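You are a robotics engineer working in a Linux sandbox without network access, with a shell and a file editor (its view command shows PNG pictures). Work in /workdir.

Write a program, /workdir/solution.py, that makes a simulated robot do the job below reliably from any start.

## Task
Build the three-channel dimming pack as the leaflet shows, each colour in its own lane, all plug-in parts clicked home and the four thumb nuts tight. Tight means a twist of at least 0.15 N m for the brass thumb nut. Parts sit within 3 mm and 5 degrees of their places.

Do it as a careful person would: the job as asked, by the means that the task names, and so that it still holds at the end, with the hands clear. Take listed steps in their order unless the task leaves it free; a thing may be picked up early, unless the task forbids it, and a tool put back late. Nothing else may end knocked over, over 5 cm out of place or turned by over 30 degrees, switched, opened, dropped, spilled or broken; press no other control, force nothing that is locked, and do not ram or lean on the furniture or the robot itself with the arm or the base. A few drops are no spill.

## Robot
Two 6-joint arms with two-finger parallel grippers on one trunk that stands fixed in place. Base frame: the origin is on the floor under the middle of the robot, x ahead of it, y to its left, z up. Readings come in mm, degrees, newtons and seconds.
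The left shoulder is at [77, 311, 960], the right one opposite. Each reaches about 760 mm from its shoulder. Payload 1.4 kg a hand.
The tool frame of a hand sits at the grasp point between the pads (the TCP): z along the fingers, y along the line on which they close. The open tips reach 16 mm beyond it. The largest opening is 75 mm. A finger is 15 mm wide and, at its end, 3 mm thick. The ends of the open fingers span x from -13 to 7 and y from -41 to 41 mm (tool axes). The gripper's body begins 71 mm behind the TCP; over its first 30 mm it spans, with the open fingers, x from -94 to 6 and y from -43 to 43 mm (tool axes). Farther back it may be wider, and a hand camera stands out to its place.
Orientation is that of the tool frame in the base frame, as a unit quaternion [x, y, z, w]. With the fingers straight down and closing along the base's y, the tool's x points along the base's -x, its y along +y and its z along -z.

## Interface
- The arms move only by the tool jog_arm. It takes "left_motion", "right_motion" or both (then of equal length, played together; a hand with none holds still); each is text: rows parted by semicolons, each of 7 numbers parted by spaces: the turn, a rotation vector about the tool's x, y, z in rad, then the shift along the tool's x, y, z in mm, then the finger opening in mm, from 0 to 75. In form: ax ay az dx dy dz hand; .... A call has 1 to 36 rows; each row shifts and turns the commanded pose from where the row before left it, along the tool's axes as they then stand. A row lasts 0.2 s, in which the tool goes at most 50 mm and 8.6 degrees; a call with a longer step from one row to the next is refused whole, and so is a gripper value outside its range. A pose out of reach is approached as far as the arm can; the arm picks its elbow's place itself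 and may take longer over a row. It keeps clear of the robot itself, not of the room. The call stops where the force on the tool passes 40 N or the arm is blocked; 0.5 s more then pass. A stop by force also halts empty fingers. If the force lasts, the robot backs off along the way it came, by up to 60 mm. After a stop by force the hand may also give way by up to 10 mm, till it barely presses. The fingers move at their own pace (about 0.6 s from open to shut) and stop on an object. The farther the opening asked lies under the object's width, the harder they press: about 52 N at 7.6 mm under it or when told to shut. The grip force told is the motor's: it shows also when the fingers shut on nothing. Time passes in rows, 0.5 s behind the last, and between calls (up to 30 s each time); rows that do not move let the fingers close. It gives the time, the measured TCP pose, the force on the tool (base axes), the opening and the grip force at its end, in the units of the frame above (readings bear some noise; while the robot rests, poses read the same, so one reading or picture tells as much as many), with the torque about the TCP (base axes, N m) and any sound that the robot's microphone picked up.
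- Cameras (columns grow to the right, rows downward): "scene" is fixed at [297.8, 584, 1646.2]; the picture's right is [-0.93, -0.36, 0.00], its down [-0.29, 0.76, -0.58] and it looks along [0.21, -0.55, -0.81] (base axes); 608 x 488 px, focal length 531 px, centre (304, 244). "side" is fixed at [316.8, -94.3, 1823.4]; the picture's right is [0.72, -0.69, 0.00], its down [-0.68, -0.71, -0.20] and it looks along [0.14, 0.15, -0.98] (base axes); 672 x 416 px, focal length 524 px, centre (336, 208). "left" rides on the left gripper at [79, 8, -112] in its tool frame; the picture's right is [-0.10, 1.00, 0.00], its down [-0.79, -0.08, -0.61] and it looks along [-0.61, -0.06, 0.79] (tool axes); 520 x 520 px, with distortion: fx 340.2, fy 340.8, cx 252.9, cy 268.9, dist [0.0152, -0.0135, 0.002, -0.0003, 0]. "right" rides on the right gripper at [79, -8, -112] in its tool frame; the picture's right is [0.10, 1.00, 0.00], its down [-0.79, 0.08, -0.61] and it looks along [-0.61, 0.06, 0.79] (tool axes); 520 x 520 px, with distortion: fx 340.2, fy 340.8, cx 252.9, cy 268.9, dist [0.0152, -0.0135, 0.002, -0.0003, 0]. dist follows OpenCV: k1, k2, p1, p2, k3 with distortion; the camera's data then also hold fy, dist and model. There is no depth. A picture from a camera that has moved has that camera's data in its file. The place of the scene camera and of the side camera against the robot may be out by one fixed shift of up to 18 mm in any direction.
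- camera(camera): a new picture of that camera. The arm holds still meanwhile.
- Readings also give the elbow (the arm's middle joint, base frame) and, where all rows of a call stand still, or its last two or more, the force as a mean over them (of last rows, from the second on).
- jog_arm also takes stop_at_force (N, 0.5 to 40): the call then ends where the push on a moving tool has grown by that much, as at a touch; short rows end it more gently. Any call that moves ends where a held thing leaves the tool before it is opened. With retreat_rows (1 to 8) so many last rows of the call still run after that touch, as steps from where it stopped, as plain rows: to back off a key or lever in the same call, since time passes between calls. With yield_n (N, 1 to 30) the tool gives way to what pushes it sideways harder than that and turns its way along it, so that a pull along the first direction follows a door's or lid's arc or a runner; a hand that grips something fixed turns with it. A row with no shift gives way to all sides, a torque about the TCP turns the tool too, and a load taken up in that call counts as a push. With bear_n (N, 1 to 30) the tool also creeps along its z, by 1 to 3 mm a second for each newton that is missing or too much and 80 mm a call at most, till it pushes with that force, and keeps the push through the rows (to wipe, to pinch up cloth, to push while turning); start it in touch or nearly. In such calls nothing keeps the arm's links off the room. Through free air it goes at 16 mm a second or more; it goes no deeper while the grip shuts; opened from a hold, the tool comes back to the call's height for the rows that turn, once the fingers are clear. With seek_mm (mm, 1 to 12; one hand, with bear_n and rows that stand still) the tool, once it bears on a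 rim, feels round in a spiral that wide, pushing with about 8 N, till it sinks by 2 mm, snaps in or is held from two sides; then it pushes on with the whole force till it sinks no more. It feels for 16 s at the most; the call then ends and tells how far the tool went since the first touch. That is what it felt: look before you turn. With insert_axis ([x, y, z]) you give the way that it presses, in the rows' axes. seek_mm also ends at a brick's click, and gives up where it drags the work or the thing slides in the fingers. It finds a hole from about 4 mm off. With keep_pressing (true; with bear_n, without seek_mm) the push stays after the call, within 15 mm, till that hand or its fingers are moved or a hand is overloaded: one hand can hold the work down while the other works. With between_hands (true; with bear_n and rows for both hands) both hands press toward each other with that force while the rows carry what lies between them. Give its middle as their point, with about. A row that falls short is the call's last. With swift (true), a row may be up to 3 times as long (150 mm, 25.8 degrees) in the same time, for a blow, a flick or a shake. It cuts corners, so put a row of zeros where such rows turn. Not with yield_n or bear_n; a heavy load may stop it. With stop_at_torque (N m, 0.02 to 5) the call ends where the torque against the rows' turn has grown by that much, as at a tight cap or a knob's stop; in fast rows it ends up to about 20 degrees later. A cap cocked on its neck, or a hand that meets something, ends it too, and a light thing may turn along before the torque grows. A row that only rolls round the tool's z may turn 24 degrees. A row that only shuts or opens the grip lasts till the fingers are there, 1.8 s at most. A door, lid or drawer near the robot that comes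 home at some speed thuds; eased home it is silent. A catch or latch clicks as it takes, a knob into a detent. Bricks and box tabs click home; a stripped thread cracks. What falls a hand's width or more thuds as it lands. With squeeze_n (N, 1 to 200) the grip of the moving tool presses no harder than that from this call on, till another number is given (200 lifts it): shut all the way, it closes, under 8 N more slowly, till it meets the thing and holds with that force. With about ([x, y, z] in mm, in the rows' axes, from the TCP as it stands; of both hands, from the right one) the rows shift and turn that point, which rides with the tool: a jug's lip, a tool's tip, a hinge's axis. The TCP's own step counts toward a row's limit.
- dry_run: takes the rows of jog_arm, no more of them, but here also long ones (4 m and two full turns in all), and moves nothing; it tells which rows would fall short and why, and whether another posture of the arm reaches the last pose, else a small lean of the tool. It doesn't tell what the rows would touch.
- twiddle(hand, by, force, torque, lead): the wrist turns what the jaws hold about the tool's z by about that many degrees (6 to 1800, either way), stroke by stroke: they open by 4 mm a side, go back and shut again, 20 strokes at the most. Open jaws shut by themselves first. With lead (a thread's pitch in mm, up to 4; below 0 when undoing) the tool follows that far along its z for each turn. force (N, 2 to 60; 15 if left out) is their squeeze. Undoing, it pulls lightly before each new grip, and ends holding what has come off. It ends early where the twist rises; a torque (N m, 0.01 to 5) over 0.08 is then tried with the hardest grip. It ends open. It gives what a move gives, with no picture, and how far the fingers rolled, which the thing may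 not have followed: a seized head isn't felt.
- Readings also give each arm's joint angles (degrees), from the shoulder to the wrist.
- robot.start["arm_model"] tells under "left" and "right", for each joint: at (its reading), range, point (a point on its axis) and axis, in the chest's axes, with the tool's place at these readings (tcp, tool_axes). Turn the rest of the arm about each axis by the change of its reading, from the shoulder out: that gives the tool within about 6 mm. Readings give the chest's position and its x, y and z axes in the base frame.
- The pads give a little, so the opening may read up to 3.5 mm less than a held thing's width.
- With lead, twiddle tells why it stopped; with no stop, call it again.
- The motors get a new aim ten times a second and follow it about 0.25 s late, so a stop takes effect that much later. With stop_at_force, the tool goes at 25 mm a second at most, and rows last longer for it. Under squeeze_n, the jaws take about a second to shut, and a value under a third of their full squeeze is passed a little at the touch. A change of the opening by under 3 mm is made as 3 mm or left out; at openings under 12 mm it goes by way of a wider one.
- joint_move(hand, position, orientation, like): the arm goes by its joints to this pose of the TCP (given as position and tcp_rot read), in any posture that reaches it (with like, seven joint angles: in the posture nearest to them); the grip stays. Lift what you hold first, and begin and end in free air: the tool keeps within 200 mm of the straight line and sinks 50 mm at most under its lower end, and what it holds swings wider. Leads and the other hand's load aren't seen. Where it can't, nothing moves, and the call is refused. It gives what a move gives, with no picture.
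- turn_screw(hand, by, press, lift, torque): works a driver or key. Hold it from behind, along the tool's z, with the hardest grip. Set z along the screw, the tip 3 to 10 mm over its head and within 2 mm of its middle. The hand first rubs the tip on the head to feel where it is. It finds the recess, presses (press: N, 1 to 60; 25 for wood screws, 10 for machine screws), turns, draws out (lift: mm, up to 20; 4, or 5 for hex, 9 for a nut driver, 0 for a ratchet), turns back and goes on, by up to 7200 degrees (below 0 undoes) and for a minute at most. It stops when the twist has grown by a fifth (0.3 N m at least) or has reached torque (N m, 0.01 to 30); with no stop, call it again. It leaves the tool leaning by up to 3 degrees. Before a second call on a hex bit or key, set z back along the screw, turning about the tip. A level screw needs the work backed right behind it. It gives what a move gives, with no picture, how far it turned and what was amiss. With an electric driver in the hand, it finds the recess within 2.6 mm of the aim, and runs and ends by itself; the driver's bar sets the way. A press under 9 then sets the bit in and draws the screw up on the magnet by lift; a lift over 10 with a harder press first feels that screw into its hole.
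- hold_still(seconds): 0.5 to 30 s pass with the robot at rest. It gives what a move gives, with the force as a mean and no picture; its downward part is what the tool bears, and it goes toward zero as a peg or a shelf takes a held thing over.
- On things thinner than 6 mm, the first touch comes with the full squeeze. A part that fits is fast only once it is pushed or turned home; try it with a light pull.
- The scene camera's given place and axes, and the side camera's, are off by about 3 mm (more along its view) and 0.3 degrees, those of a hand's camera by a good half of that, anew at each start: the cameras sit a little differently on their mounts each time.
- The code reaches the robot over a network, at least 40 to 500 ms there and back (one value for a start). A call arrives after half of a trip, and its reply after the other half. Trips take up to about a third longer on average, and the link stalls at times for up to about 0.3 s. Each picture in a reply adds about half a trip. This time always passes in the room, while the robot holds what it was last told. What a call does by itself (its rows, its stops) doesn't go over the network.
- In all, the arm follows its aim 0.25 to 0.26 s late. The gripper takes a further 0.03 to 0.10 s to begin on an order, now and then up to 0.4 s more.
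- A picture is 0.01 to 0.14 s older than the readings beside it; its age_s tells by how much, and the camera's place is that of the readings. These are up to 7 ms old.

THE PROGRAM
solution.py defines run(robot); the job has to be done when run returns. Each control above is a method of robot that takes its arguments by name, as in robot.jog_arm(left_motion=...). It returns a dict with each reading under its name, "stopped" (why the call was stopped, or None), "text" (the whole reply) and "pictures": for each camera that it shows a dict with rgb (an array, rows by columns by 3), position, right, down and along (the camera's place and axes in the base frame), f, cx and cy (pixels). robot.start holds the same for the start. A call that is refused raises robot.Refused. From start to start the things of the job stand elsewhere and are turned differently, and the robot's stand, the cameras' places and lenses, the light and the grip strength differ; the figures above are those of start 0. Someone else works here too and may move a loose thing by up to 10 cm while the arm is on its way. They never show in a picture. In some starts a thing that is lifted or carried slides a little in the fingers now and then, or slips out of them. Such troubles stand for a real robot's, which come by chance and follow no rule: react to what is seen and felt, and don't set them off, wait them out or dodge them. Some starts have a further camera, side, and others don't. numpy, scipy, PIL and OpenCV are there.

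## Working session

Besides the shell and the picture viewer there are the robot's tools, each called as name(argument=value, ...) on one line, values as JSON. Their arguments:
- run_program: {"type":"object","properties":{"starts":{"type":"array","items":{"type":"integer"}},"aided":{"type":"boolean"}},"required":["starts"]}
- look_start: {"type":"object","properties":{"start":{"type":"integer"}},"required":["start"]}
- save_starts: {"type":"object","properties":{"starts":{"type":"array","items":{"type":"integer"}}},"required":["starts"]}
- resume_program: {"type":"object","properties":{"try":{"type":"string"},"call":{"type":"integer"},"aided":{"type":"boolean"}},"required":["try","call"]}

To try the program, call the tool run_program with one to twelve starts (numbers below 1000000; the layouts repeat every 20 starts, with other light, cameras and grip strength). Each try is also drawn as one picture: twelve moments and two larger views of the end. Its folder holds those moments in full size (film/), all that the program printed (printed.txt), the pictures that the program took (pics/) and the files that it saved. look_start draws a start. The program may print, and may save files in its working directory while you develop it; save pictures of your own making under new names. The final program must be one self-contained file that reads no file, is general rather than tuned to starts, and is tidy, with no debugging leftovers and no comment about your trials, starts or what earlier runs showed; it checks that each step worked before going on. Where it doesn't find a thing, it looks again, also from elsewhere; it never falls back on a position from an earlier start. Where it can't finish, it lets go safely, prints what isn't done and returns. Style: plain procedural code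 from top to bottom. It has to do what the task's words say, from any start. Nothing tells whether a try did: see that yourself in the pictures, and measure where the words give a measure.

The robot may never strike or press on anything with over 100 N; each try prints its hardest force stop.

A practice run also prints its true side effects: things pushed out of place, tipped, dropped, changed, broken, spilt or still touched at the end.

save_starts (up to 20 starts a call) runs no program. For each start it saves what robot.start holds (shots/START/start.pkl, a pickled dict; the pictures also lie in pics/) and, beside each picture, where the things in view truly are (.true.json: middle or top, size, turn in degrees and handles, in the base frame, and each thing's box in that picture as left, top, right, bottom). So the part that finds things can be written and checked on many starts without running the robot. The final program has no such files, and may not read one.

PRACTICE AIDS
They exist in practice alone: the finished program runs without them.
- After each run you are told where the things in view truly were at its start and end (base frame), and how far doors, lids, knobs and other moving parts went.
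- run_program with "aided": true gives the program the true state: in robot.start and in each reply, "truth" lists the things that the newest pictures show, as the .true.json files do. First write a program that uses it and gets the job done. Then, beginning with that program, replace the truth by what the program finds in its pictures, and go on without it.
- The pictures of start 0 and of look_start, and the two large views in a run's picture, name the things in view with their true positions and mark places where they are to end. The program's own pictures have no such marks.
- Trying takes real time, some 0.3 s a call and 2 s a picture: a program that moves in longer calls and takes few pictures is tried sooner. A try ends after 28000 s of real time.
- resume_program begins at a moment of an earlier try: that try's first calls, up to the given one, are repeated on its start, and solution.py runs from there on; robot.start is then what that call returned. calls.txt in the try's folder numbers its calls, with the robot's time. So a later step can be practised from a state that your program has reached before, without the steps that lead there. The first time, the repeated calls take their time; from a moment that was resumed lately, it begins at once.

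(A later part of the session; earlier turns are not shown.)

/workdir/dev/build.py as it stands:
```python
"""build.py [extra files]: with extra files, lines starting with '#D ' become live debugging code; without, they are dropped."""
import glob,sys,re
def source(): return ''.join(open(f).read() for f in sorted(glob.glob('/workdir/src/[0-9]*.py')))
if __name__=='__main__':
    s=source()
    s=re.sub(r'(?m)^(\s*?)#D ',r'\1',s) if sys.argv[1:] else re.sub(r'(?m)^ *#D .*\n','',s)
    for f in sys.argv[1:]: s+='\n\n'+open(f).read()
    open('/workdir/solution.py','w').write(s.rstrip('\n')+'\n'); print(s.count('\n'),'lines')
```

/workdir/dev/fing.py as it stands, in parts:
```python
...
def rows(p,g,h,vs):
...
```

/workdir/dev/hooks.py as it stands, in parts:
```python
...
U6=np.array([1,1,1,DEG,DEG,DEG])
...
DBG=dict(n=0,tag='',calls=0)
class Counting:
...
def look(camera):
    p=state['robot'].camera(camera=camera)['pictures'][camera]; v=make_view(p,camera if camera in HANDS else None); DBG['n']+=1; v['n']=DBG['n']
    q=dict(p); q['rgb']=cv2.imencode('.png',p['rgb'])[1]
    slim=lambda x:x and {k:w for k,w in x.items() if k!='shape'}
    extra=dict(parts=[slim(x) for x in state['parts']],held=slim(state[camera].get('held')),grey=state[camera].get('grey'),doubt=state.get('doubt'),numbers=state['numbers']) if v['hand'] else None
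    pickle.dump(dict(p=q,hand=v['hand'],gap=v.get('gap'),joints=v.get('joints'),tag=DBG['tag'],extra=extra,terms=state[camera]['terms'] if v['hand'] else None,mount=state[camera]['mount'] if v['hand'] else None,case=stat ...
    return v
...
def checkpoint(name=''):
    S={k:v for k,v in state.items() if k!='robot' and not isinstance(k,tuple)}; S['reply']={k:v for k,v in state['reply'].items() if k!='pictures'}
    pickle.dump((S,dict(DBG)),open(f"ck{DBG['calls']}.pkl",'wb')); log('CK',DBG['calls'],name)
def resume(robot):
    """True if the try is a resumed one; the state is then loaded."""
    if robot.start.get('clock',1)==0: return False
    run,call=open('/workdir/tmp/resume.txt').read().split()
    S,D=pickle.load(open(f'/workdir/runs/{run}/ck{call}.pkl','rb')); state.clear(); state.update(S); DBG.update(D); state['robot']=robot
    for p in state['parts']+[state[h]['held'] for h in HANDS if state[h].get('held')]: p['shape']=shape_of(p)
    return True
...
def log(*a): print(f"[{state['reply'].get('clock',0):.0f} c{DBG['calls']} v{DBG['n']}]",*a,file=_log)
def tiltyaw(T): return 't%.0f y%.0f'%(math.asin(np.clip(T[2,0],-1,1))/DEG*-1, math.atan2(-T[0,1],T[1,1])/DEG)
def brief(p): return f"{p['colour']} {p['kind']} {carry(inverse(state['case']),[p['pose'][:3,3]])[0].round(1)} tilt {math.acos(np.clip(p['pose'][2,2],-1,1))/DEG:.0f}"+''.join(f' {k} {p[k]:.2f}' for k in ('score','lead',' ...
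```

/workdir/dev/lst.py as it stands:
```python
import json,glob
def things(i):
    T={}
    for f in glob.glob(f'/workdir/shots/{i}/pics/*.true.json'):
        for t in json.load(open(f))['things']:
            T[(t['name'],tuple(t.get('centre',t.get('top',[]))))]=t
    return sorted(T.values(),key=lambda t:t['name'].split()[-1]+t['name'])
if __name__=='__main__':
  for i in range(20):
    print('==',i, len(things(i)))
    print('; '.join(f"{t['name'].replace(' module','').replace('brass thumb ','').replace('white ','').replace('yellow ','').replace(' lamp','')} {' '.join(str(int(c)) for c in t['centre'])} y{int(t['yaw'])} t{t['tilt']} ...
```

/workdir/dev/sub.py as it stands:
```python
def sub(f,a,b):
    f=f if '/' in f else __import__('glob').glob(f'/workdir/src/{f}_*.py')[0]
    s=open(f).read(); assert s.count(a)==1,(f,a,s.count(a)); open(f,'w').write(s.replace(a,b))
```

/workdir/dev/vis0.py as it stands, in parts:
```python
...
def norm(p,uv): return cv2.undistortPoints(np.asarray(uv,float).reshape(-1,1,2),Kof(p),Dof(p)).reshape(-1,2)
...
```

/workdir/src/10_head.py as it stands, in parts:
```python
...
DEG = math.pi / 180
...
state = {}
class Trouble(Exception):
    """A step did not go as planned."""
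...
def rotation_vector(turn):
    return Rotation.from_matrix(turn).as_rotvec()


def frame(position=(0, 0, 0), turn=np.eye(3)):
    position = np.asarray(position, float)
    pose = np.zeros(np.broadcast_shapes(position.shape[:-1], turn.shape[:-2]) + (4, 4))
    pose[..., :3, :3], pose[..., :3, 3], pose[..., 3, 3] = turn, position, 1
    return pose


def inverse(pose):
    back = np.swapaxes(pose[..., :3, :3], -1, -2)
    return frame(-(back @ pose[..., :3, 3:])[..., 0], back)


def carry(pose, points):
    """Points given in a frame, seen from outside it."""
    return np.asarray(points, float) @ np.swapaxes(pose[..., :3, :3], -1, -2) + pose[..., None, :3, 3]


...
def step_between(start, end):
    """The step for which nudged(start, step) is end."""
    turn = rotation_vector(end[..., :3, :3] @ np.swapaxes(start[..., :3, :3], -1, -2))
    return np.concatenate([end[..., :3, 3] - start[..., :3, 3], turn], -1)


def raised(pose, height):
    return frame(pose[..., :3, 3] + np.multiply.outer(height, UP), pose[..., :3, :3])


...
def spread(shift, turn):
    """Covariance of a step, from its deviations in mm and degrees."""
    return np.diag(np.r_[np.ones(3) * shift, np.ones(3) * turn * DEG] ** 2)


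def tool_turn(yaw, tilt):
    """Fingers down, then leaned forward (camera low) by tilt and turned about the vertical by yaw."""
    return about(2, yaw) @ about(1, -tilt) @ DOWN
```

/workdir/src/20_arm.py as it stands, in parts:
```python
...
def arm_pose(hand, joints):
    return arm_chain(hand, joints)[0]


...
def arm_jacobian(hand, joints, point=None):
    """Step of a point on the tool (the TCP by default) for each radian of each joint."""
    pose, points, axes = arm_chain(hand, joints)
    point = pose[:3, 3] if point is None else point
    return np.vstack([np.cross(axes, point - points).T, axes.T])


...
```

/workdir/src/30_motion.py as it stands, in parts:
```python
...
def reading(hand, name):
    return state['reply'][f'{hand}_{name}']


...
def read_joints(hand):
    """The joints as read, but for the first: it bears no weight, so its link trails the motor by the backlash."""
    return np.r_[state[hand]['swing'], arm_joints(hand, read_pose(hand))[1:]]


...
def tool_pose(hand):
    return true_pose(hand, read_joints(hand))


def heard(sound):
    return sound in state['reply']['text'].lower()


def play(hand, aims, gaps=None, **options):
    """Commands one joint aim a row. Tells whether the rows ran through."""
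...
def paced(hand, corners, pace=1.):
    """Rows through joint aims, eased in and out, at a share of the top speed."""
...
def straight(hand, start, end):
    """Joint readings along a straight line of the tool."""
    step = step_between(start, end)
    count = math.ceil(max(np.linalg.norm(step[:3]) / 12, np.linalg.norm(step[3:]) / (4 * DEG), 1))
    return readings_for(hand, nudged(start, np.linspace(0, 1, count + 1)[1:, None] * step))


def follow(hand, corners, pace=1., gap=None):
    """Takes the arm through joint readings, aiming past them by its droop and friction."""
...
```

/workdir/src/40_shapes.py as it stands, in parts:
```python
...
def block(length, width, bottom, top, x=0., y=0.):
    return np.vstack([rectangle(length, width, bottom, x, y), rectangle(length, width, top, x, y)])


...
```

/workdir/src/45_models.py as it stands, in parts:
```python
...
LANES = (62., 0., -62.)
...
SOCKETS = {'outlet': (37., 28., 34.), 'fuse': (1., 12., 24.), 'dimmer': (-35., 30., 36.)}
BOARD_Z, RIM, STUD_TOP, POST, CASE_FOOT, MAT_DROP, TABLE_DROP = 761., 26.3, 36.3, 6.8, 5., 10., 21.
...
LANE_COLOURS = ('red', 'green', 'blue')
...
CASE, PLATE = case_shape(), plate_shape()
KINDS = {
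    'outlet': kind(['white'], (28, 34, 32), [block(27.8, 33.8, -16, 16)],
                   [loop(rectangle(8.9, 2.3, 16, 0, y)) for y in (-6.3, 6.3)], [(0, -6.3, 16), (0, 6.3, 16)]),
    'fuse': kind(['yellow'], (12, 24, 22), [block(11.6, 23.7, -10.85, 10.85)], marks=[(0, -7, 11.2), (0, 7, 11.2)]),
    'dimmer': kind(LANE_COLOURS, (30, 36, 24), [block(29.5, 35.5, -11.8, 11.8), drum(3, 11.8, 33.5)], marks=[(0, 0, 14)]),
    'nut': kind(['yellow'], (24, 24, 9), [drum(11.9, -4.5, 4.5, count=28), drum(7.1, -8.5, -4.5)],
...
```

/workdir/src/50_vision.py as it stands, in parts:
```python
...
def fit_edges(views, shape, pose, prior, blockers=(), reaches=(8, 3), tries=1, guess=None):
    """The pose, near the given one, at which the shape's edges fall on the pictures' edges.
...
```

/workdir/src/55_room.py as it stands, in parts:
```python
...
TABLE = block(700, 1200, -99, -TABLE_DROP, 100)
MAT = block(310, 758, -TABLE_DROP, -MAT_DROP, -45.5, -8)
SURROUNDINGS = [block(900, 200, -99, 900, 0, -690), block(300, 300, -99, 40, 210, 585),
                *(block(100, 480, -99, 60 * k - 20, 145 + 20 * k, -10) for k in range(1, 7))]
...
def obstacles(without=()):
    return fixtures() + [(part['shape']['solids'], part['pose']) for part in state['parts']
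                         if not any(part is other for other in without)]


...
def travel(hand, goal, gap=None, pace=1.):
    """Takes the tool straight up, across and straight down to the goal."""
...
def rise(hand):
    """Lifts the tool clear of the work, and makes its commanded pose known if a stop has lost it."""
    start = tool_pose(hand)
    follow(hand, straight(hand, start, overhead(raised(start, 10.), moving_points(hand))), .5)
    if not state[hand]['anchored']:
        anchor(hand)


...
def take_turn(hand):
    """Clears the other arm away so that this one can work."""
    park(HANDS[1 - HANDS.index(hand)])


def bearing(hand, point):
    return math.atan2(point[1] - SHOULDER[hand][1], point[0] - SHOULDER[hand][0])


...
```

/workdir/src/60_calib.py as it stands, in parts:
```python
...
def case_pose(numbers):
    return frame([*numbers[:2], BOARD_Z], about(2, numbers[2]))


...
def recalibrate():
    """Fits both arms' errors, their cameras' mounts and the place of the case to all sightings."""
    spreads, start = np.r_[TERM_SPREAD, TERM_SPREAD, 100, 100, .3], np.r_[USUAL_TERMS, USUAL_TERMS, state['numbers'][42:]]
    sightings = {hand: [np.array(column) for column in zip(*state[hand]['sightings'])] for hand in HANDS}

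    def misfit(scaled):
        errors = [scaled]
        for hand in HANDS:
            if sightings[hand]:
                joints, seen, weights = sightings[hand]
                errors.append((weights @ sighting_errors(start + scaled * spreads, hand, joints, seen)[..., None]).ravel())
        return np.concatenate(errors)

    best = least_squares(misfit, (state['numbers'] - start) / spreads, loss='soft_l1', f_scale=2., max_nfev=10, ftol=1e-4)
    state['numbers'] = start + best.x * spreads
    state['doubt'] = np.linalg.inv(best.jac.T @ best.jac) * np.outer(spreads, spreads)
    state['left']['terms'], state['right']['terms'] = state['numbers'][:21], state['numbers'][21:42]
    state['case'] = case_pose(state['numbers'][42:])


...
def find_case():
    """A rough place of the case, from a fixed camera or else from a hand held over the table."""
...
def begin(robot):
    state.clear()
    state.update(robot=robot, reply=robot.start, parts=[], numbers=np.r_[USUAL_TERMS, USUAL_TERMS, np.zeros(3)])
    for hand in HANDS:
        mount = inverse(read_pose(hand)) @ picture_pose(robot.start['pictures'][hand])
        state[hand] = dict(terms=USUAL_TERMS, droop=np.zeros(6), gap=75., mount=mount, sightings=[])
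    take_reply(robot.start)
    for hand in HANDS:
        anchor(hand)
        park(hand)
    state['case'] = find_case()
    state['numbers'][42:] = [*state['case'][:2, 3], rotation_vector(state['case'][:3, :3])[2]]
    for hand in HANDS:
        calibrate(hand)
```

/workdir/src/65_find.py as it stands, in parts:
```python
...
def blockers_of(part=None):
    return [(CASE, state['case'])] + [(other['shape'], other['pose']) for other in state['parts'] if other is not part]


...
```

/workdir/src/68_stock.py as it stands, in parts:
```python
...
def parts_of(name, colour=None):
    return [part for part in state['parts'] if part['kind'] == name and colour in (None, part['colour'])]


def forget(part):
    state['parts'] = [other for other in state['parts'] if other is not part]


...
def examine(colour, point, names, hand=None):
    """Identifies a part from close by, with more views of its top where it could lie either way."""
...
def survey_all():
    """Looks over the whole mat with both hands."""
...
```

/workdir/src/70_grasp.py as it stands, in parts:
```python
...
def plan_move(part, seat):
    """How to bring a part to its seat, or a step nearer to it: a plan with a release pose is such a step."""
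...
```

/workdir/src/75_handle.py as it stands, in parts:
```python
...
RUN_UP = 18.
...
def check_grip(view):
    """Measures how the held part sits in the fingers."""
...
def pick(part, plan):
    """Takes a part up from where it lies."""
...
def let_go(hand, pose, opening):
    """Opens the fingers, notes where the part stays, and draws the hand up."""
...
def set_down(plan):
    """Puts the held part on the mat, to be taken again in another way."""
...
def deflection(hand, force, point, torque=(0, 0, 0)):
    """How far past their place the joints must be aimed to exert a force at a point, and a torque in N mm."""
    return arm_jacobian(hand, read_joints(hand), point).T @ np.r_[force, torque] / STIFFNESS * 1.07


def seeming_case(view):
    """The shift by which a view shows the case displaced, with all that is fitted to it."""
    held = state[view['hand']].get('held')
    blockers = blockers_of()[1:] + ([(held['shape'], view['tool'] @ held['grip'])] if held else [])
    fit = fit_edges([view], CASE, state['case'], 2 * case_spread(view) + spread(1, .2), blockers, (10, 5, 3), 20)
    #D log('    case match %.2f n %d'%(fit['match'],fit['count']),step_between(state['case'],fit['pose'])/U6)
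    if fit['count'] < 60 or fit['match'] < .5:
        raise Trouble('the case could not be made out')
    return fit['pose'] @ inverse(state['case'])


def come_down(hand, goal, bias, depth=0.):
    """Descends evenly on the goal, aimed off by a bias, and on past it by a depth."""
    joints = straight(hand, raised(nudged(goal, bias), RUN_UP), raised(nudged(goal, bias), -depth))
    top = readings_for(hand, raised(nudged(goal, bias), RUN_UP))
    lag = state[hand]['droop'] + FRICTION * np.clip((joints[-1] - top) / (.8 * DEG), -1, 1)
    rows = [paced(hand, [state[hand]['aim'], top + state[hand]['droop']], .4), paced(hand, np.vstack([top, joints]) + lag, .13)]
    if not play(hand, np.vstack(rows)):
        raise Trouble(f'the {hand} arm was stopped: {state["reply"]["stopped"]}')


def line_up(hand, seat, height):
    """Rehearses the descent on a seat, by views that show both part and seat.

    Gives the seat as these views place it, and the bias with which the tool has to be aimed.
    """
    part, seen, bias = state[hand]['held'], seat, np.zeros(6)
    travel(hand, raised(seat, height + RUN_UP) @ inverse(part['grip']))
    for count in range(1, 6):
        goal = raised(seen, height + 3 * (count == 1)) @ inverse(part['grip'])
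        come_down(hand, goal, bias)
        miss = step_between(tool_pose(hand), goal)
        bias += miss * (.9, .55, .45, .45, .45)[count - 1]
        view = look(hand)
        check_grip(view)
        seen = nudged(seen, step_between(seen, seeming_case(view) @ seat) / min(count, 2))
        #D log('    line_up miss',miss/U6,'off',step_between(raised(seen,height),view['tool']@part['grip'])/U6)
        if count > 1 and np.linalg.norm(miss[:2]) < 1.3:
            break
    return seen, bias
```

View /workdir/tmp/a.png

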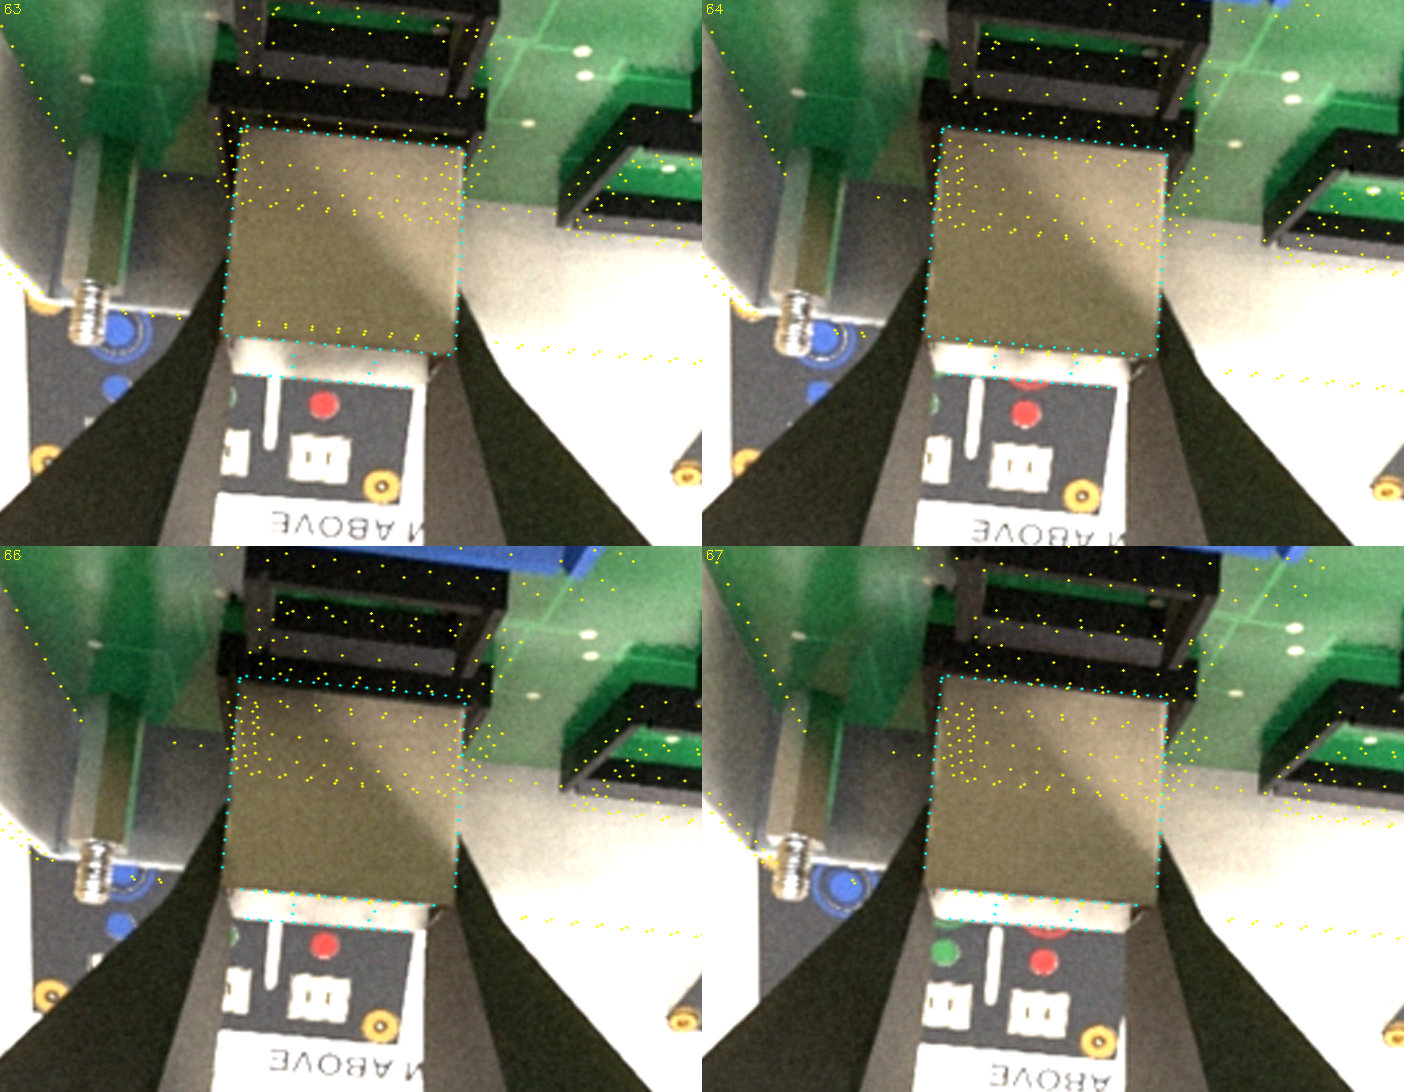

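```bash
cd /workdir; cat > dev/x4.py <<'EOF'
def run(robot):
    robot=Counting(robot); resume(robot); hand='right'; arm=state[hand]; take_turn(hand)
    tip=np.array([.5,0,15.])
    for (x,y),tilt,lean in (((420,-130),10,0),((480,-130),10,0),((480,-130),35,0),((640,-124),45,0),((640,-124),45,20)):
        z=751 if x<600 else 787.3
        if x>600: x,y=carry(state['case'],[[30,-114.6,0]])[0,:2]
        b=bearing(hand,[x,y]); R=tool_turn(b,tilt*DEG); goal=frame(np.array([x,y,z])-R@tip,R)
        travel(hand,raised(goal,15.),8. if x<600 else 0.); follow(hand,straight(hand,tool_pose(hand),raised(goal,-4.)),.2)
        base=read_joints(hand)+arm['droop']; t=math.tan(lean*DEG); d=deflection(hand,[t*math.cos(b),t*math.sin(b),-1],carry(tool_pose(hand),[tip])[0])
        Fs=np.arange(1,37)*1.25; rows=[base+F*d for F in Fs]
        ok=play(hand,rows); st=state['reply']['stopped']; n=int(st.split('row ')[1].split()[0]) if st else 36
        log(x,y,tilt,lean,'F',Fs[n-1],'dq',Fs[n-1]*d/DEG,'lag',step_between(arm_pose(hand,base),arm_pose(hand,rows[n-1]))/U6)
        rise(hand)
EOF
python3 dev/build.py dev/hooks.py dev/x4.py; echo "013_start0 93" > tmp/resume.txt
```

```text
1466 lines
```

resume_program(try="013_start0", call=93)

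```text
start 0: the program ran to its end; ended at 176 s after 26 calls; force stops 0; side effects: none; picture: runs/024_start0/film.png
truly, at the start (base frame, mm): black face plate middle [626.0, -253.0, 778.0], turned -90.0 degrees; white outlet module middle [659.0, 323.0, 767.0], turned -90.0 degrees; white outlet module middle [659.0, 253.0, 767.0], turned -90.0 degrees; white outlet module middle [659.0, 183.0, 767.0], turned -90.0 degrees; yellow fuse middle [438.0, 337.0, 757.0], turned -103.0 degrees; yellow fuse middle [575.0, 227.0, 757.0], turned -4.0 degrees; yellow fuse middle [558.0, 192.0, 757.0], turned -33.0 degrees; red dimmer module middle [524.0, 253.0, 774.0], turned -90.0 degrees; green dimmer module middle [477.0, 67.0, 766.0], turned -111.0 degrees; blue dimmer module middle [577.0, 336.0, 766.0], turned 30.0 degrees; brass thumb nut middle [465.0, 394.0, 752.0], turned 0.0 degrees; brass thumb nut middle [396.0, 158.0, 757.0], turned 123.0 degrees; brass thumb nut middle [484.0, 193.0, 757.0], turned -63.0 degrees; brass thumb nut middle [382.0, 202.0, 746.0], turned -27.0 degrees; red lamp lens middle [494.0, -311.0, 758.0], turned 68.0 degrees; green lamp lens middle [426.0, -346.0, 758.0], turned -166.0 degrees
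truly, at the end (base frame, mm): black face plate middle [626.0, -253.0, 778.0], turned -90.0 degrees; white outlet module middle [659.0, 323.0, 767.0], turned -90.0 degrees; white outlet module middle [659.0, 253.0, 767.0], turned -90.0 degrees; white outlet module middle [659.0, 183.0, 767.0], turned -90.0 degrees; yellow fuse middle [438.0, 337.0, 757.0], turned -103.0 degrees; yellow fuse middle [575.0, 227.0, 757.0], turned -4.0 degrees; yellow fuse middle [558.0, 192.0, 757.0], turned -33.0 degrees; red dimmer module middle [524.0, 253.0, 774.0], turned -90.0 degrees; green dimmer module middle [477.0, 67.0, 766.0], turned -111.0 degrees; blue dimmer module middle [577.0, 336.0, 766.0], turned 30.0 degrees; brass thumb nut middle [465.0, 394.0, 752.0], turned 0.0 degrees; brass thumb nut middle [396.0, 158.0, 757.0], turned 123.0 degrees; brass thumb nut middle [484.0, 193.0, 757.0], turned -63.0 degrees; brass thumb nut middle [382.0, 202.0, 746.0], turned -27.0 degrees; red lamp lens middle [494.0, -311.0, 758.0], turned 68.0 degrees; green lamp lens middle [426.0, -346.0, 758.0], turned -166.0 degrees
```

```bash
cd /workdir; cat runs/024_start0/log.txt | grep -v 'refit\|case match' | cut -d']' -f2- | cut -c1-260
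```

```text
   !! jog_arm stopped in row 34 (right hand): the arm was blocked (hand on something outside); the commanded pose is now the measured one []
 420 -130 10 0 F 42.5 dq [ 0.   12.3   6.71  0.55 -0.5   0.19] lag [-92.75 -45.12 -86.54  -8.74  17.5    0.17]
   !! jog_arm stopped in row 30 (right hand): the arm was blocked (hand on something outside); the commanded pose is now the measured one []
 480 -130 10 0 F 37.5 dq [ 0.   12.49  6.6   0.92 -0.42  0.15] lag [ -94.62  -39.24 -103.05   -7.82   18.42    0.14]
   !! jog_arm stopped in row 31 (right hand): the arm was blocked (hand on something outside); the commanded pose is now the measured one []
 480 -130 35 0 F 38.75 dq [ 0.   12.92  8.44 27.52 -0.36 -0.16] lag [-219.87  -89.07  -97.04  -18.48   45.25   -0.25]
   !! jog_arm stopped in row 23 (right hand): the arm was blocked (hand on something outside); the commanded pose is now the measured one []
 627.4638605847157 -111.06406664733109 45 0 F 28.75 dq [ 0.   12.81  8.28 27.44 -0.23 -0.18] lag [-211.76  -70.29 -166.54  -15.32   46.06   -0.27]
   !! jog_arm stopped in row 32 (right hand): the arm was blocked (hand on something outside); the commanded pose is now the measured one []
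 627.4638605847157 -111.06406664733109 45 20 F 40.0 dq [-0.   15.98  7.82 19.6  -0.5  -0.01] lag [-194.62  -65.3  -190.09  -13.94   41.1    -0.24]
```

```bash
cd /workdir/dev; python3 - <<'EOF'
from lst import things
for i in range(20):
    T=things(i); p=[t for t in T if 'plate' in t['name']][0]['centre']; cx,cy=p[0]-26,p[1]+262
    near=[(t['name'].split()[-2][0]+t['name'].split()[-1][:3] if 'module' not in t['name'] else t['name'].split()[1][:3],int(t['centre'][0]-cx),int(t['centre'][1]-cy)) for t in T if abs(t['centre'][1]-cy)<150 and 'plate' not in t['name']]
    print(i,int(cx),int(cy),near)
EOF
```

```text
0 600 9 [('dim', -123, 58), ('tnut', -204, 149)]
1 450 9 [('yfus', -122, 29), ('yfus', -7, 149), ('out', -120, 75)]
2 550 -141 [('yfus', -126, 71), ('yfus', -62, 145), ('dim', -156, 22)]
3 550 -91 [('dim', -126, 43), ('tnut', -99, 102), ('tnut', -220, 94)]
4 500 -41 [('dim', -120, 72), ('tnut', -114, 123)]
5 450 -91 [('dim', -140, -10), ('tnut', -190, 127)]
6 500 -41 [('dim', -128, 56), ('tnut', -137, 144)]
7 450 -41 [('dim', -134, 85), ('out', 98, 141), ('out', -139, 24), ('tnut', -217, 106)]
8 500 -91 [('tnut', -102, 110), ('tnut', -220, 119)]
9 450 -91 [('dim', -164, -8), ('out', 58, 148)]
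10 550 -141 [('out', -161, 80), ('tnut', -214, 103)]
11 550 9 [('dim', -162, 46), ('tnut', -162, 132)]
12 450 -91 [('dim', -144, -142), ('out', -125, 84), ('tnut', -171, 54), ('tnut', -133, 148)]
13 400 -141 [('dim', -155, 46), ('tnut', -175, -6), ('tnut', -123, 126)]
14 450 -91 [('yfus', -122, 67), ('yfus', -95, -136), ('dim', -154, 10), ('tnut', -146, 116), ('tnut', -197, 126)]
15 500 9 [('dim', -154, 73), ('out', -128, -3), ('tnut', -112, 138)]
16 550 9 [('yfus', -139, 86), ('out', -130, 23), ('tnut', -151, 128)]
17 450 59 [('dim', -203, 89)]
18 500 -41 [('yfus', -171, 58), ('dim', -124, 33), ('tnut', -165, 102)]
19 400 9 [('yfus', -159, 9), ('yfus', -146, 73), ('tnut', -178, 121)]
```

```bash
cd /workdir; grep -n "state\['case'\]" src/55* src/65* src/68* src/70* | cut -c1-170
```

```text
src/55_room.py:43:    return [([TABLE, MAT, *SURROUNDINGS, block(132, 232, -9, 0), *CASE['solids']], state['case'])]
src/65_find.py:114:    local = carry(inverse(state['case']), [point])[0, :2]
src/65_find.py:136:    return [(CASE, state['case'])] + [(other['shape'], other['pose']) for other in state['parts'] if other is not part]
src/65_find.py:176:    points = carry(state['case'], points)
src/65_find.py:178:    known = [([block(136, 236, -MAT_DROP, RIM)], state['case'])] + obstacles()[1:]
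src/68_stock.py:80:        point = carry(state['case'], [[x, y, -MAT_DROP]])[0]
src/70_grasp.py:89:    spots = frame(carry(state['case'], spots))
```

```bash
cd /workdir; python3 - <<'EOF'
import sys; sys.path.insert(0,'dev')
from sub import sub
sub('55',"    return [([TABLE, MAT, *SURROUNDINGS, block(132, 232, -9, 0), *CASE['solids']], state['case'])]",
"    return [([TABLE, MAT, *SURROUNDINGS], state['station']), ([block(132, 232, -9, 0), *CASE['solids']], state['case'])]")
sub('65',"carry(inverse(state['case']), [point])","carry(inverse(state['station']), [point])")
sub('65',"points = carry(state['case'], points)","points = carry(state['station'], points)")
sub('65',"+ obstacles()[1:]","+ obstacles()[2:]")
sub('68',"carry(state['case'], [[x, y, -MAT_DROP]])","carry(state['station'], [[x, y, -MAT_DROP]])")
sub('70',"frame(carry(state['case'], spots))","frame(carry(state['station'], spots))")
sub('60',"    state['case'] = case_pose(state['numbers'][42:])","    state['case'] = state['station'] = case_pose(state['numbers'][42:])")
sub('60',"    state['case'] = find_case()","    state['case'] = state['station'] = find_case()")
s=open('src/75_handle.py').read()
a=s.index('def seeming_case'); b=s.index('def come_down')
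s=s[:a]+'''def move_case(pose):
    """Notes that the case, with all that is fitted to it, stands elsewhere."""
    pose = case_pose([*pose[:2, 3], rotation_vector(pose[:3, :3])[2]])
    for part in state['parts']:
        if part.get('fitted'):
            part['pose'] = pose @ inverse(state['case']) @ part['pose']
    state['case'] = pose


def see_case(view):
    """The pose at which a view shows the case."""
    held = state[view['hand']].get('held')
    blockers = blockers_of()[1:] + ([(held['shape'], view['tool'] @ held['grip'])] if held else [])
    for shift, reaches, tries in ((2.5, (10, 5, 3), 20), (8, (30, 8, 3), 150)):
        fit = fit_edges([view], CASE, state['case'], spread((shift, shift, 2.5), (.4, .4, shift / 3)), blockers, reaches, tries)
        #D log('    case match %.2f n %d'%(fit['match'],fit['count']),step_between(state['case'],fit['pose'])/U6)
        if fit['count'] > 60 and fit['match'] > .52:
            move_case(fit['pose'])
            return fit['pose']
    raise Trouble('the case could not be made out')


'''+s[b:]
s=s.replace('''    part, seen, bias = state[hand]['held'], seat, np.zeros(6)
    travel(hand, raised(seat, height + RUN_UP) @ inverse(part['grip']))''','''    part, seen, bias = state[hand]['held'], state['case'] @ seat, np.zeros(6)
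    travel(hand, raised(seen, height + RUN_UP) @ inverse(part['grip']))''').replace("seeming_case(view) @ seat","see_case(view) @ seat")
open('src/75_handle.py','w').write(s)
EOF
cat >> dev/hooks.py <<'EOF'
_resume=resume
def resume(robot):
    ok=_resume(robot)
    if ok: state.setdefault('station',state['case'])
    return ok
EOF
cat > dev/x3.py <<'EOF'
def seat_of(name,y): return state['case']@frame([SOCKETS[name][0],y,KINDS[name]['size'][2]/2])
def insert_test(plan):
    hand=plan['hand']; arm=state[hand]; part=arm['held']; seat=inverse(state['case'])@plan['seat']
    seen,bias=line_up(hand,seat,10); checkpoint('hover')
    def see(t):
        v=look(hand); s=see_case(v)@seat
        check_grip(v); P=v['tool']@part['grip']
        log('SEEN',t,step_between(s,P)/U6,'F',reading(hand,'wrist_force')); return step_between(s,P)
    come_down(hand,raised(seen,10.)@inverse(part['grip']),bias,12.); e=see('down')
    base=arm['aim'].copy(); q=read_joints(hand); d=deflection(hand,[0,0,-1],seen[:3,3]); Jm=arm_jacobian(hand,q,seen[:3,3])
    def tw(t): return np.linalg.solve(Jm,np.array(t)*U6)
    if e[2]>5.5:
        ts=[[0,0,0,0,0,a] for a in (1,2,3,1.5,0,-1.5,-3,-1.5,0,2,0,-1,0)]
        play(hand,[base+1.5*d,base+3*d]+[base+3*d+tw(t) for t in ts]); e=see('yaw')
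    base=read_joints(hand)+arm['droop']
    for F in (7,12,17,22,27,32,37):
        up=paced(hand,[arm['aim'],base+F*d],.6); dn=paced(hand,[base+F*d,base+2*d],.8)
        ok=play(hand,np.vstack([up,up[-1:],dn])); log('rows',len(up),len(dn),state['reply']['text'].split('1.0]]')[-1]); see(f'{F}N')
        if not ok or heard('click'): break
    play(hand,paced(hand,[arm['aim'],read_joints(hand)+arm['droop']],.4))
    part['fitted']=True
    let_go(hand,state['case']@seat,7)
def run(robot):
    robot=Counting(robot)
    if not resume(robot):
        DBG['tag']='cal'; begin(robot); checkpoint('calibrated'); log(state['numbers'][42:])
        DBG['tag']='survey'; survey_all()
        for p in state['parts']: log(brief(p))
        checkpoint('surveyed')
    DBG['tag']='work'
    for name in ('outlet','fuse','dimmer'):
        for y,c in list(zip(LANES,LANE_COLOURS))[::-1][:1]:
            seat=seat_of(name,y)
            if any(p.get('fitted') and np.linalg.norm(p['pose'][:3,3]-seat[:3,3])<5 for p in state['parts']): continue
            part=[p for p in parts_of(name,c if name=='dimmer' else None) if not p.get('fitted')][-1]
            for step in range(4):
                if not part.get('examined'):
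                    forget(part); new=examine(part['colour'],part['pose'][:3,3],[name]); part.update(new); state['parts'].append(part); log('examined',brief(part))
                plan=plan_move(part,seat); log('plan',plan['hand'],plan['width'],'%.1f'%plan['score'],tiltyaw(part['pose']@plan['turned']@plan['grasp']),'->',tiltyaw(plan.get('seat',plan.get('release'))@plan['grasp']),'seat' in plan)
                pick(part,plan)
                if 'seat' in plan: insert_test(plan); checkpoint('inserted'); break
                set_down(plan); checkpoint('staged')
EOF
python3 dev/build.py dev/hooks.py dev/x3.py
```

```text
1511 lines
```

run_program(starts=[13])

```text
start 13: the program crashed; ended at 56 s after 39 calls; force stops 0; side effects: none; picture: runs/025_start13/film.png
truly, at the start (base frame, mm): black face plate middle [426.0, -403.0, 778.0], turned -90.0 degrees; white outlet module middle [459.0, 173.0, 767.0], turned -90.0 degrees; white outlet module middle [459.0, 103.0, 767.0], turned -90.0 degrees; white outlet module middle [459.0, 33.0, 767.0], turned -90.0 degrees; yellow fuse middle [355.0, 227.0, 757.0], turned 40.0 degrees; yellow fuse middle [383.0, 140.0, 757.0], turned -10.0 degrees; yellow fuse middle [411.0, 55.0, 757.0], turned 158.0 degrees; red dimmer module middle [317.0, 127.0, 766.0], turned -148.0 degrees; green dimmer module middle [245.0, -95.0, 766.0], turned 173.0 degrees; blue dimmer module middle [235.0, 223.0, 766.0], turned 164.0 degrees; brass thumb nut middle [225.0, -147.0, 757.0], turned 123.0 degrees; brass thumb nut middle [277.0, -15.0, 757.0], turned -13.0 degrees; brass thumb nut middle [216.0, 63.0, 757.0], turned 56.0 degrees; brass thumb nut middle [199.0, 114.0, 757.0], turned 140.0 degrees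; red lamp lens middle [277.0, -414.0, 758.0], turned 116.0 degrees; green lamp lens middle [315.0, -377.0, 758.0], turned 141.0 degrees
truly, at the end (base frame, mm): black face plate middle [426.0, -403.0, 778.0], turned -90.0 degrees; white outlet module middle [459.0, 173.0, 767.0], turned -90.0 degrees; white outlet module middle [459.0, 103.0, 767.0], turned -90.0 degrees; white outlet module middle [459.0, 33.0, 767.0], turned -90.0 degrees; yellow fuse middle [355.0, 227.0, 757.0], turned 40.0 degrees; yellow fuse middle [383.0, 140.0, 757.0], turned -10.0 degrees; yellow fuse middle [411.0, 55.0, 757.0], turned 158.0 degrees; red dimmer module middle [317.0, 127.0, 766.0], turned -148.0 degrees; green dimmer module middle [245.0, -95.0, 766.0], turned 173.0 degrees; blue dimmer module middle [235.0, 223.0, 766.0], turned 164.0 degrees; brass thumb nut middle [225.0, -147.0, 757.0], turned 123.0 degrees; brass thumb nut middle [277.0, -15.0, 757.0], turned -13.0 degrees; brass thumb nut middle [216.0, 63.0, 757.0], turned 56.0 degrees; brass thumb nut middle [199.0, 114.0, 757.0], turned 140.0 degrees; red lamp lens middle [277.0, -414.0, 758.0], turned 116.0 degrees; green lamp lens middle [315.0, -377.0, 758.0], turned 141.0 degrees
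Traceback (most recent call last):
  File "solution.py", line 1495, in run
    DBG['tag']='cal'; begin(robot); checkpoint('calibrated'); log(state['numbers'][42:])
                      ~~~~~^^^^^^^
  File "solution.py", line 840, in begin
    calibrate(hand)
    ~~~~~~~~~^^^^^^
  File "solution.py", line 816, in calibrate
    view = look_at(hand, middle, bearing(hand, middle) + turn * DEG, slant * DEG, distance)
  File "solution.py", line 701, in look_at
    travel(hand, pose, gap)
    ~~~~~~^^^^^^^^^^^^^^^^^
  File "solution.py", line 632, in travel
    follow(hand, np.vstack([straight(hand, start, lift), across, straight(hand, drop, goal)]), pace, gap)
    ~~~~~~^^^^^^^^^^^^^^^^^^^^^^^^^^^^^^^^^^^^^^^^^^^^^^^^^^^^^^^^^^^^^^^^^^^^^^^^^^^^^^^^^^^^^^^^^^^^^^^
  File "solution.py", line 273, in follow
    raise Trouble(f'the {hand} arm fell short of its goal')
<run_path>.Trouble: the right arm fell short of its goal
```

```bash
cd /workdir; cat runs/025_start13/log.txt | grep -v 'refit\|case match\|creep' | cut -d']' -f2- | cut -c1-200
```

```text
(no output)
```

```bash
cd /workdir; ls; ls src dev; wc -l src/*; ls runs | tail -5; tail -30 runs/025_start13/log.txt
```

```text
dev
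pics
runs
shots
solution.py
src
start0
tmp
dev:
__pycache__
build.py
cal0.py
close.sh
draw.py
env.py
fing.py
geo1.py
geo2.py
hooks.py
kin.py
lib0.py
lst.py
mont.py
plot.py
sfm.py
sheet.py
show.py
sub.py
t1.py
t10.py
t11.py
t12.py
t13.py
t14.py
t15.py
t16.py
t17.py
t18.py
t19.py
t2.py
t20.py
t21.py
t22.py
t3.py
t4.py
t5.py
t6.py
t7.py
t8.py
t9.py
tcase.py
tclose.py
tfind.py
tmat.py
tparts.py
tplan.py
tplate.py
tune.py
vis0.py
x1.py
x2.py
x3.py
x4.py

src:
10_head.py
20_arm.py
30_motion.py
40_shapes.py
45_models.py
50_vision.py
55_room.py
60_calib.py
65_find.py
68_stock.py
70_grasp.py
75_handle.py
   95 src/10_head.py
   94 src/20_arm.py
  104 src/30_motion.py
   58 src/40_shapes.py
   75 src/45_models.py
  133 src/50_vision.py
  145 src/55_room.py
  138 src/60_calib.py
  196 src/65_find.py
   94 src/68_stock.py
  143 src/70_grasp.py
  147 src/75_handle.py
 1422 total
021_start0
022_start0
023_start0
024_start0
025_start13
```

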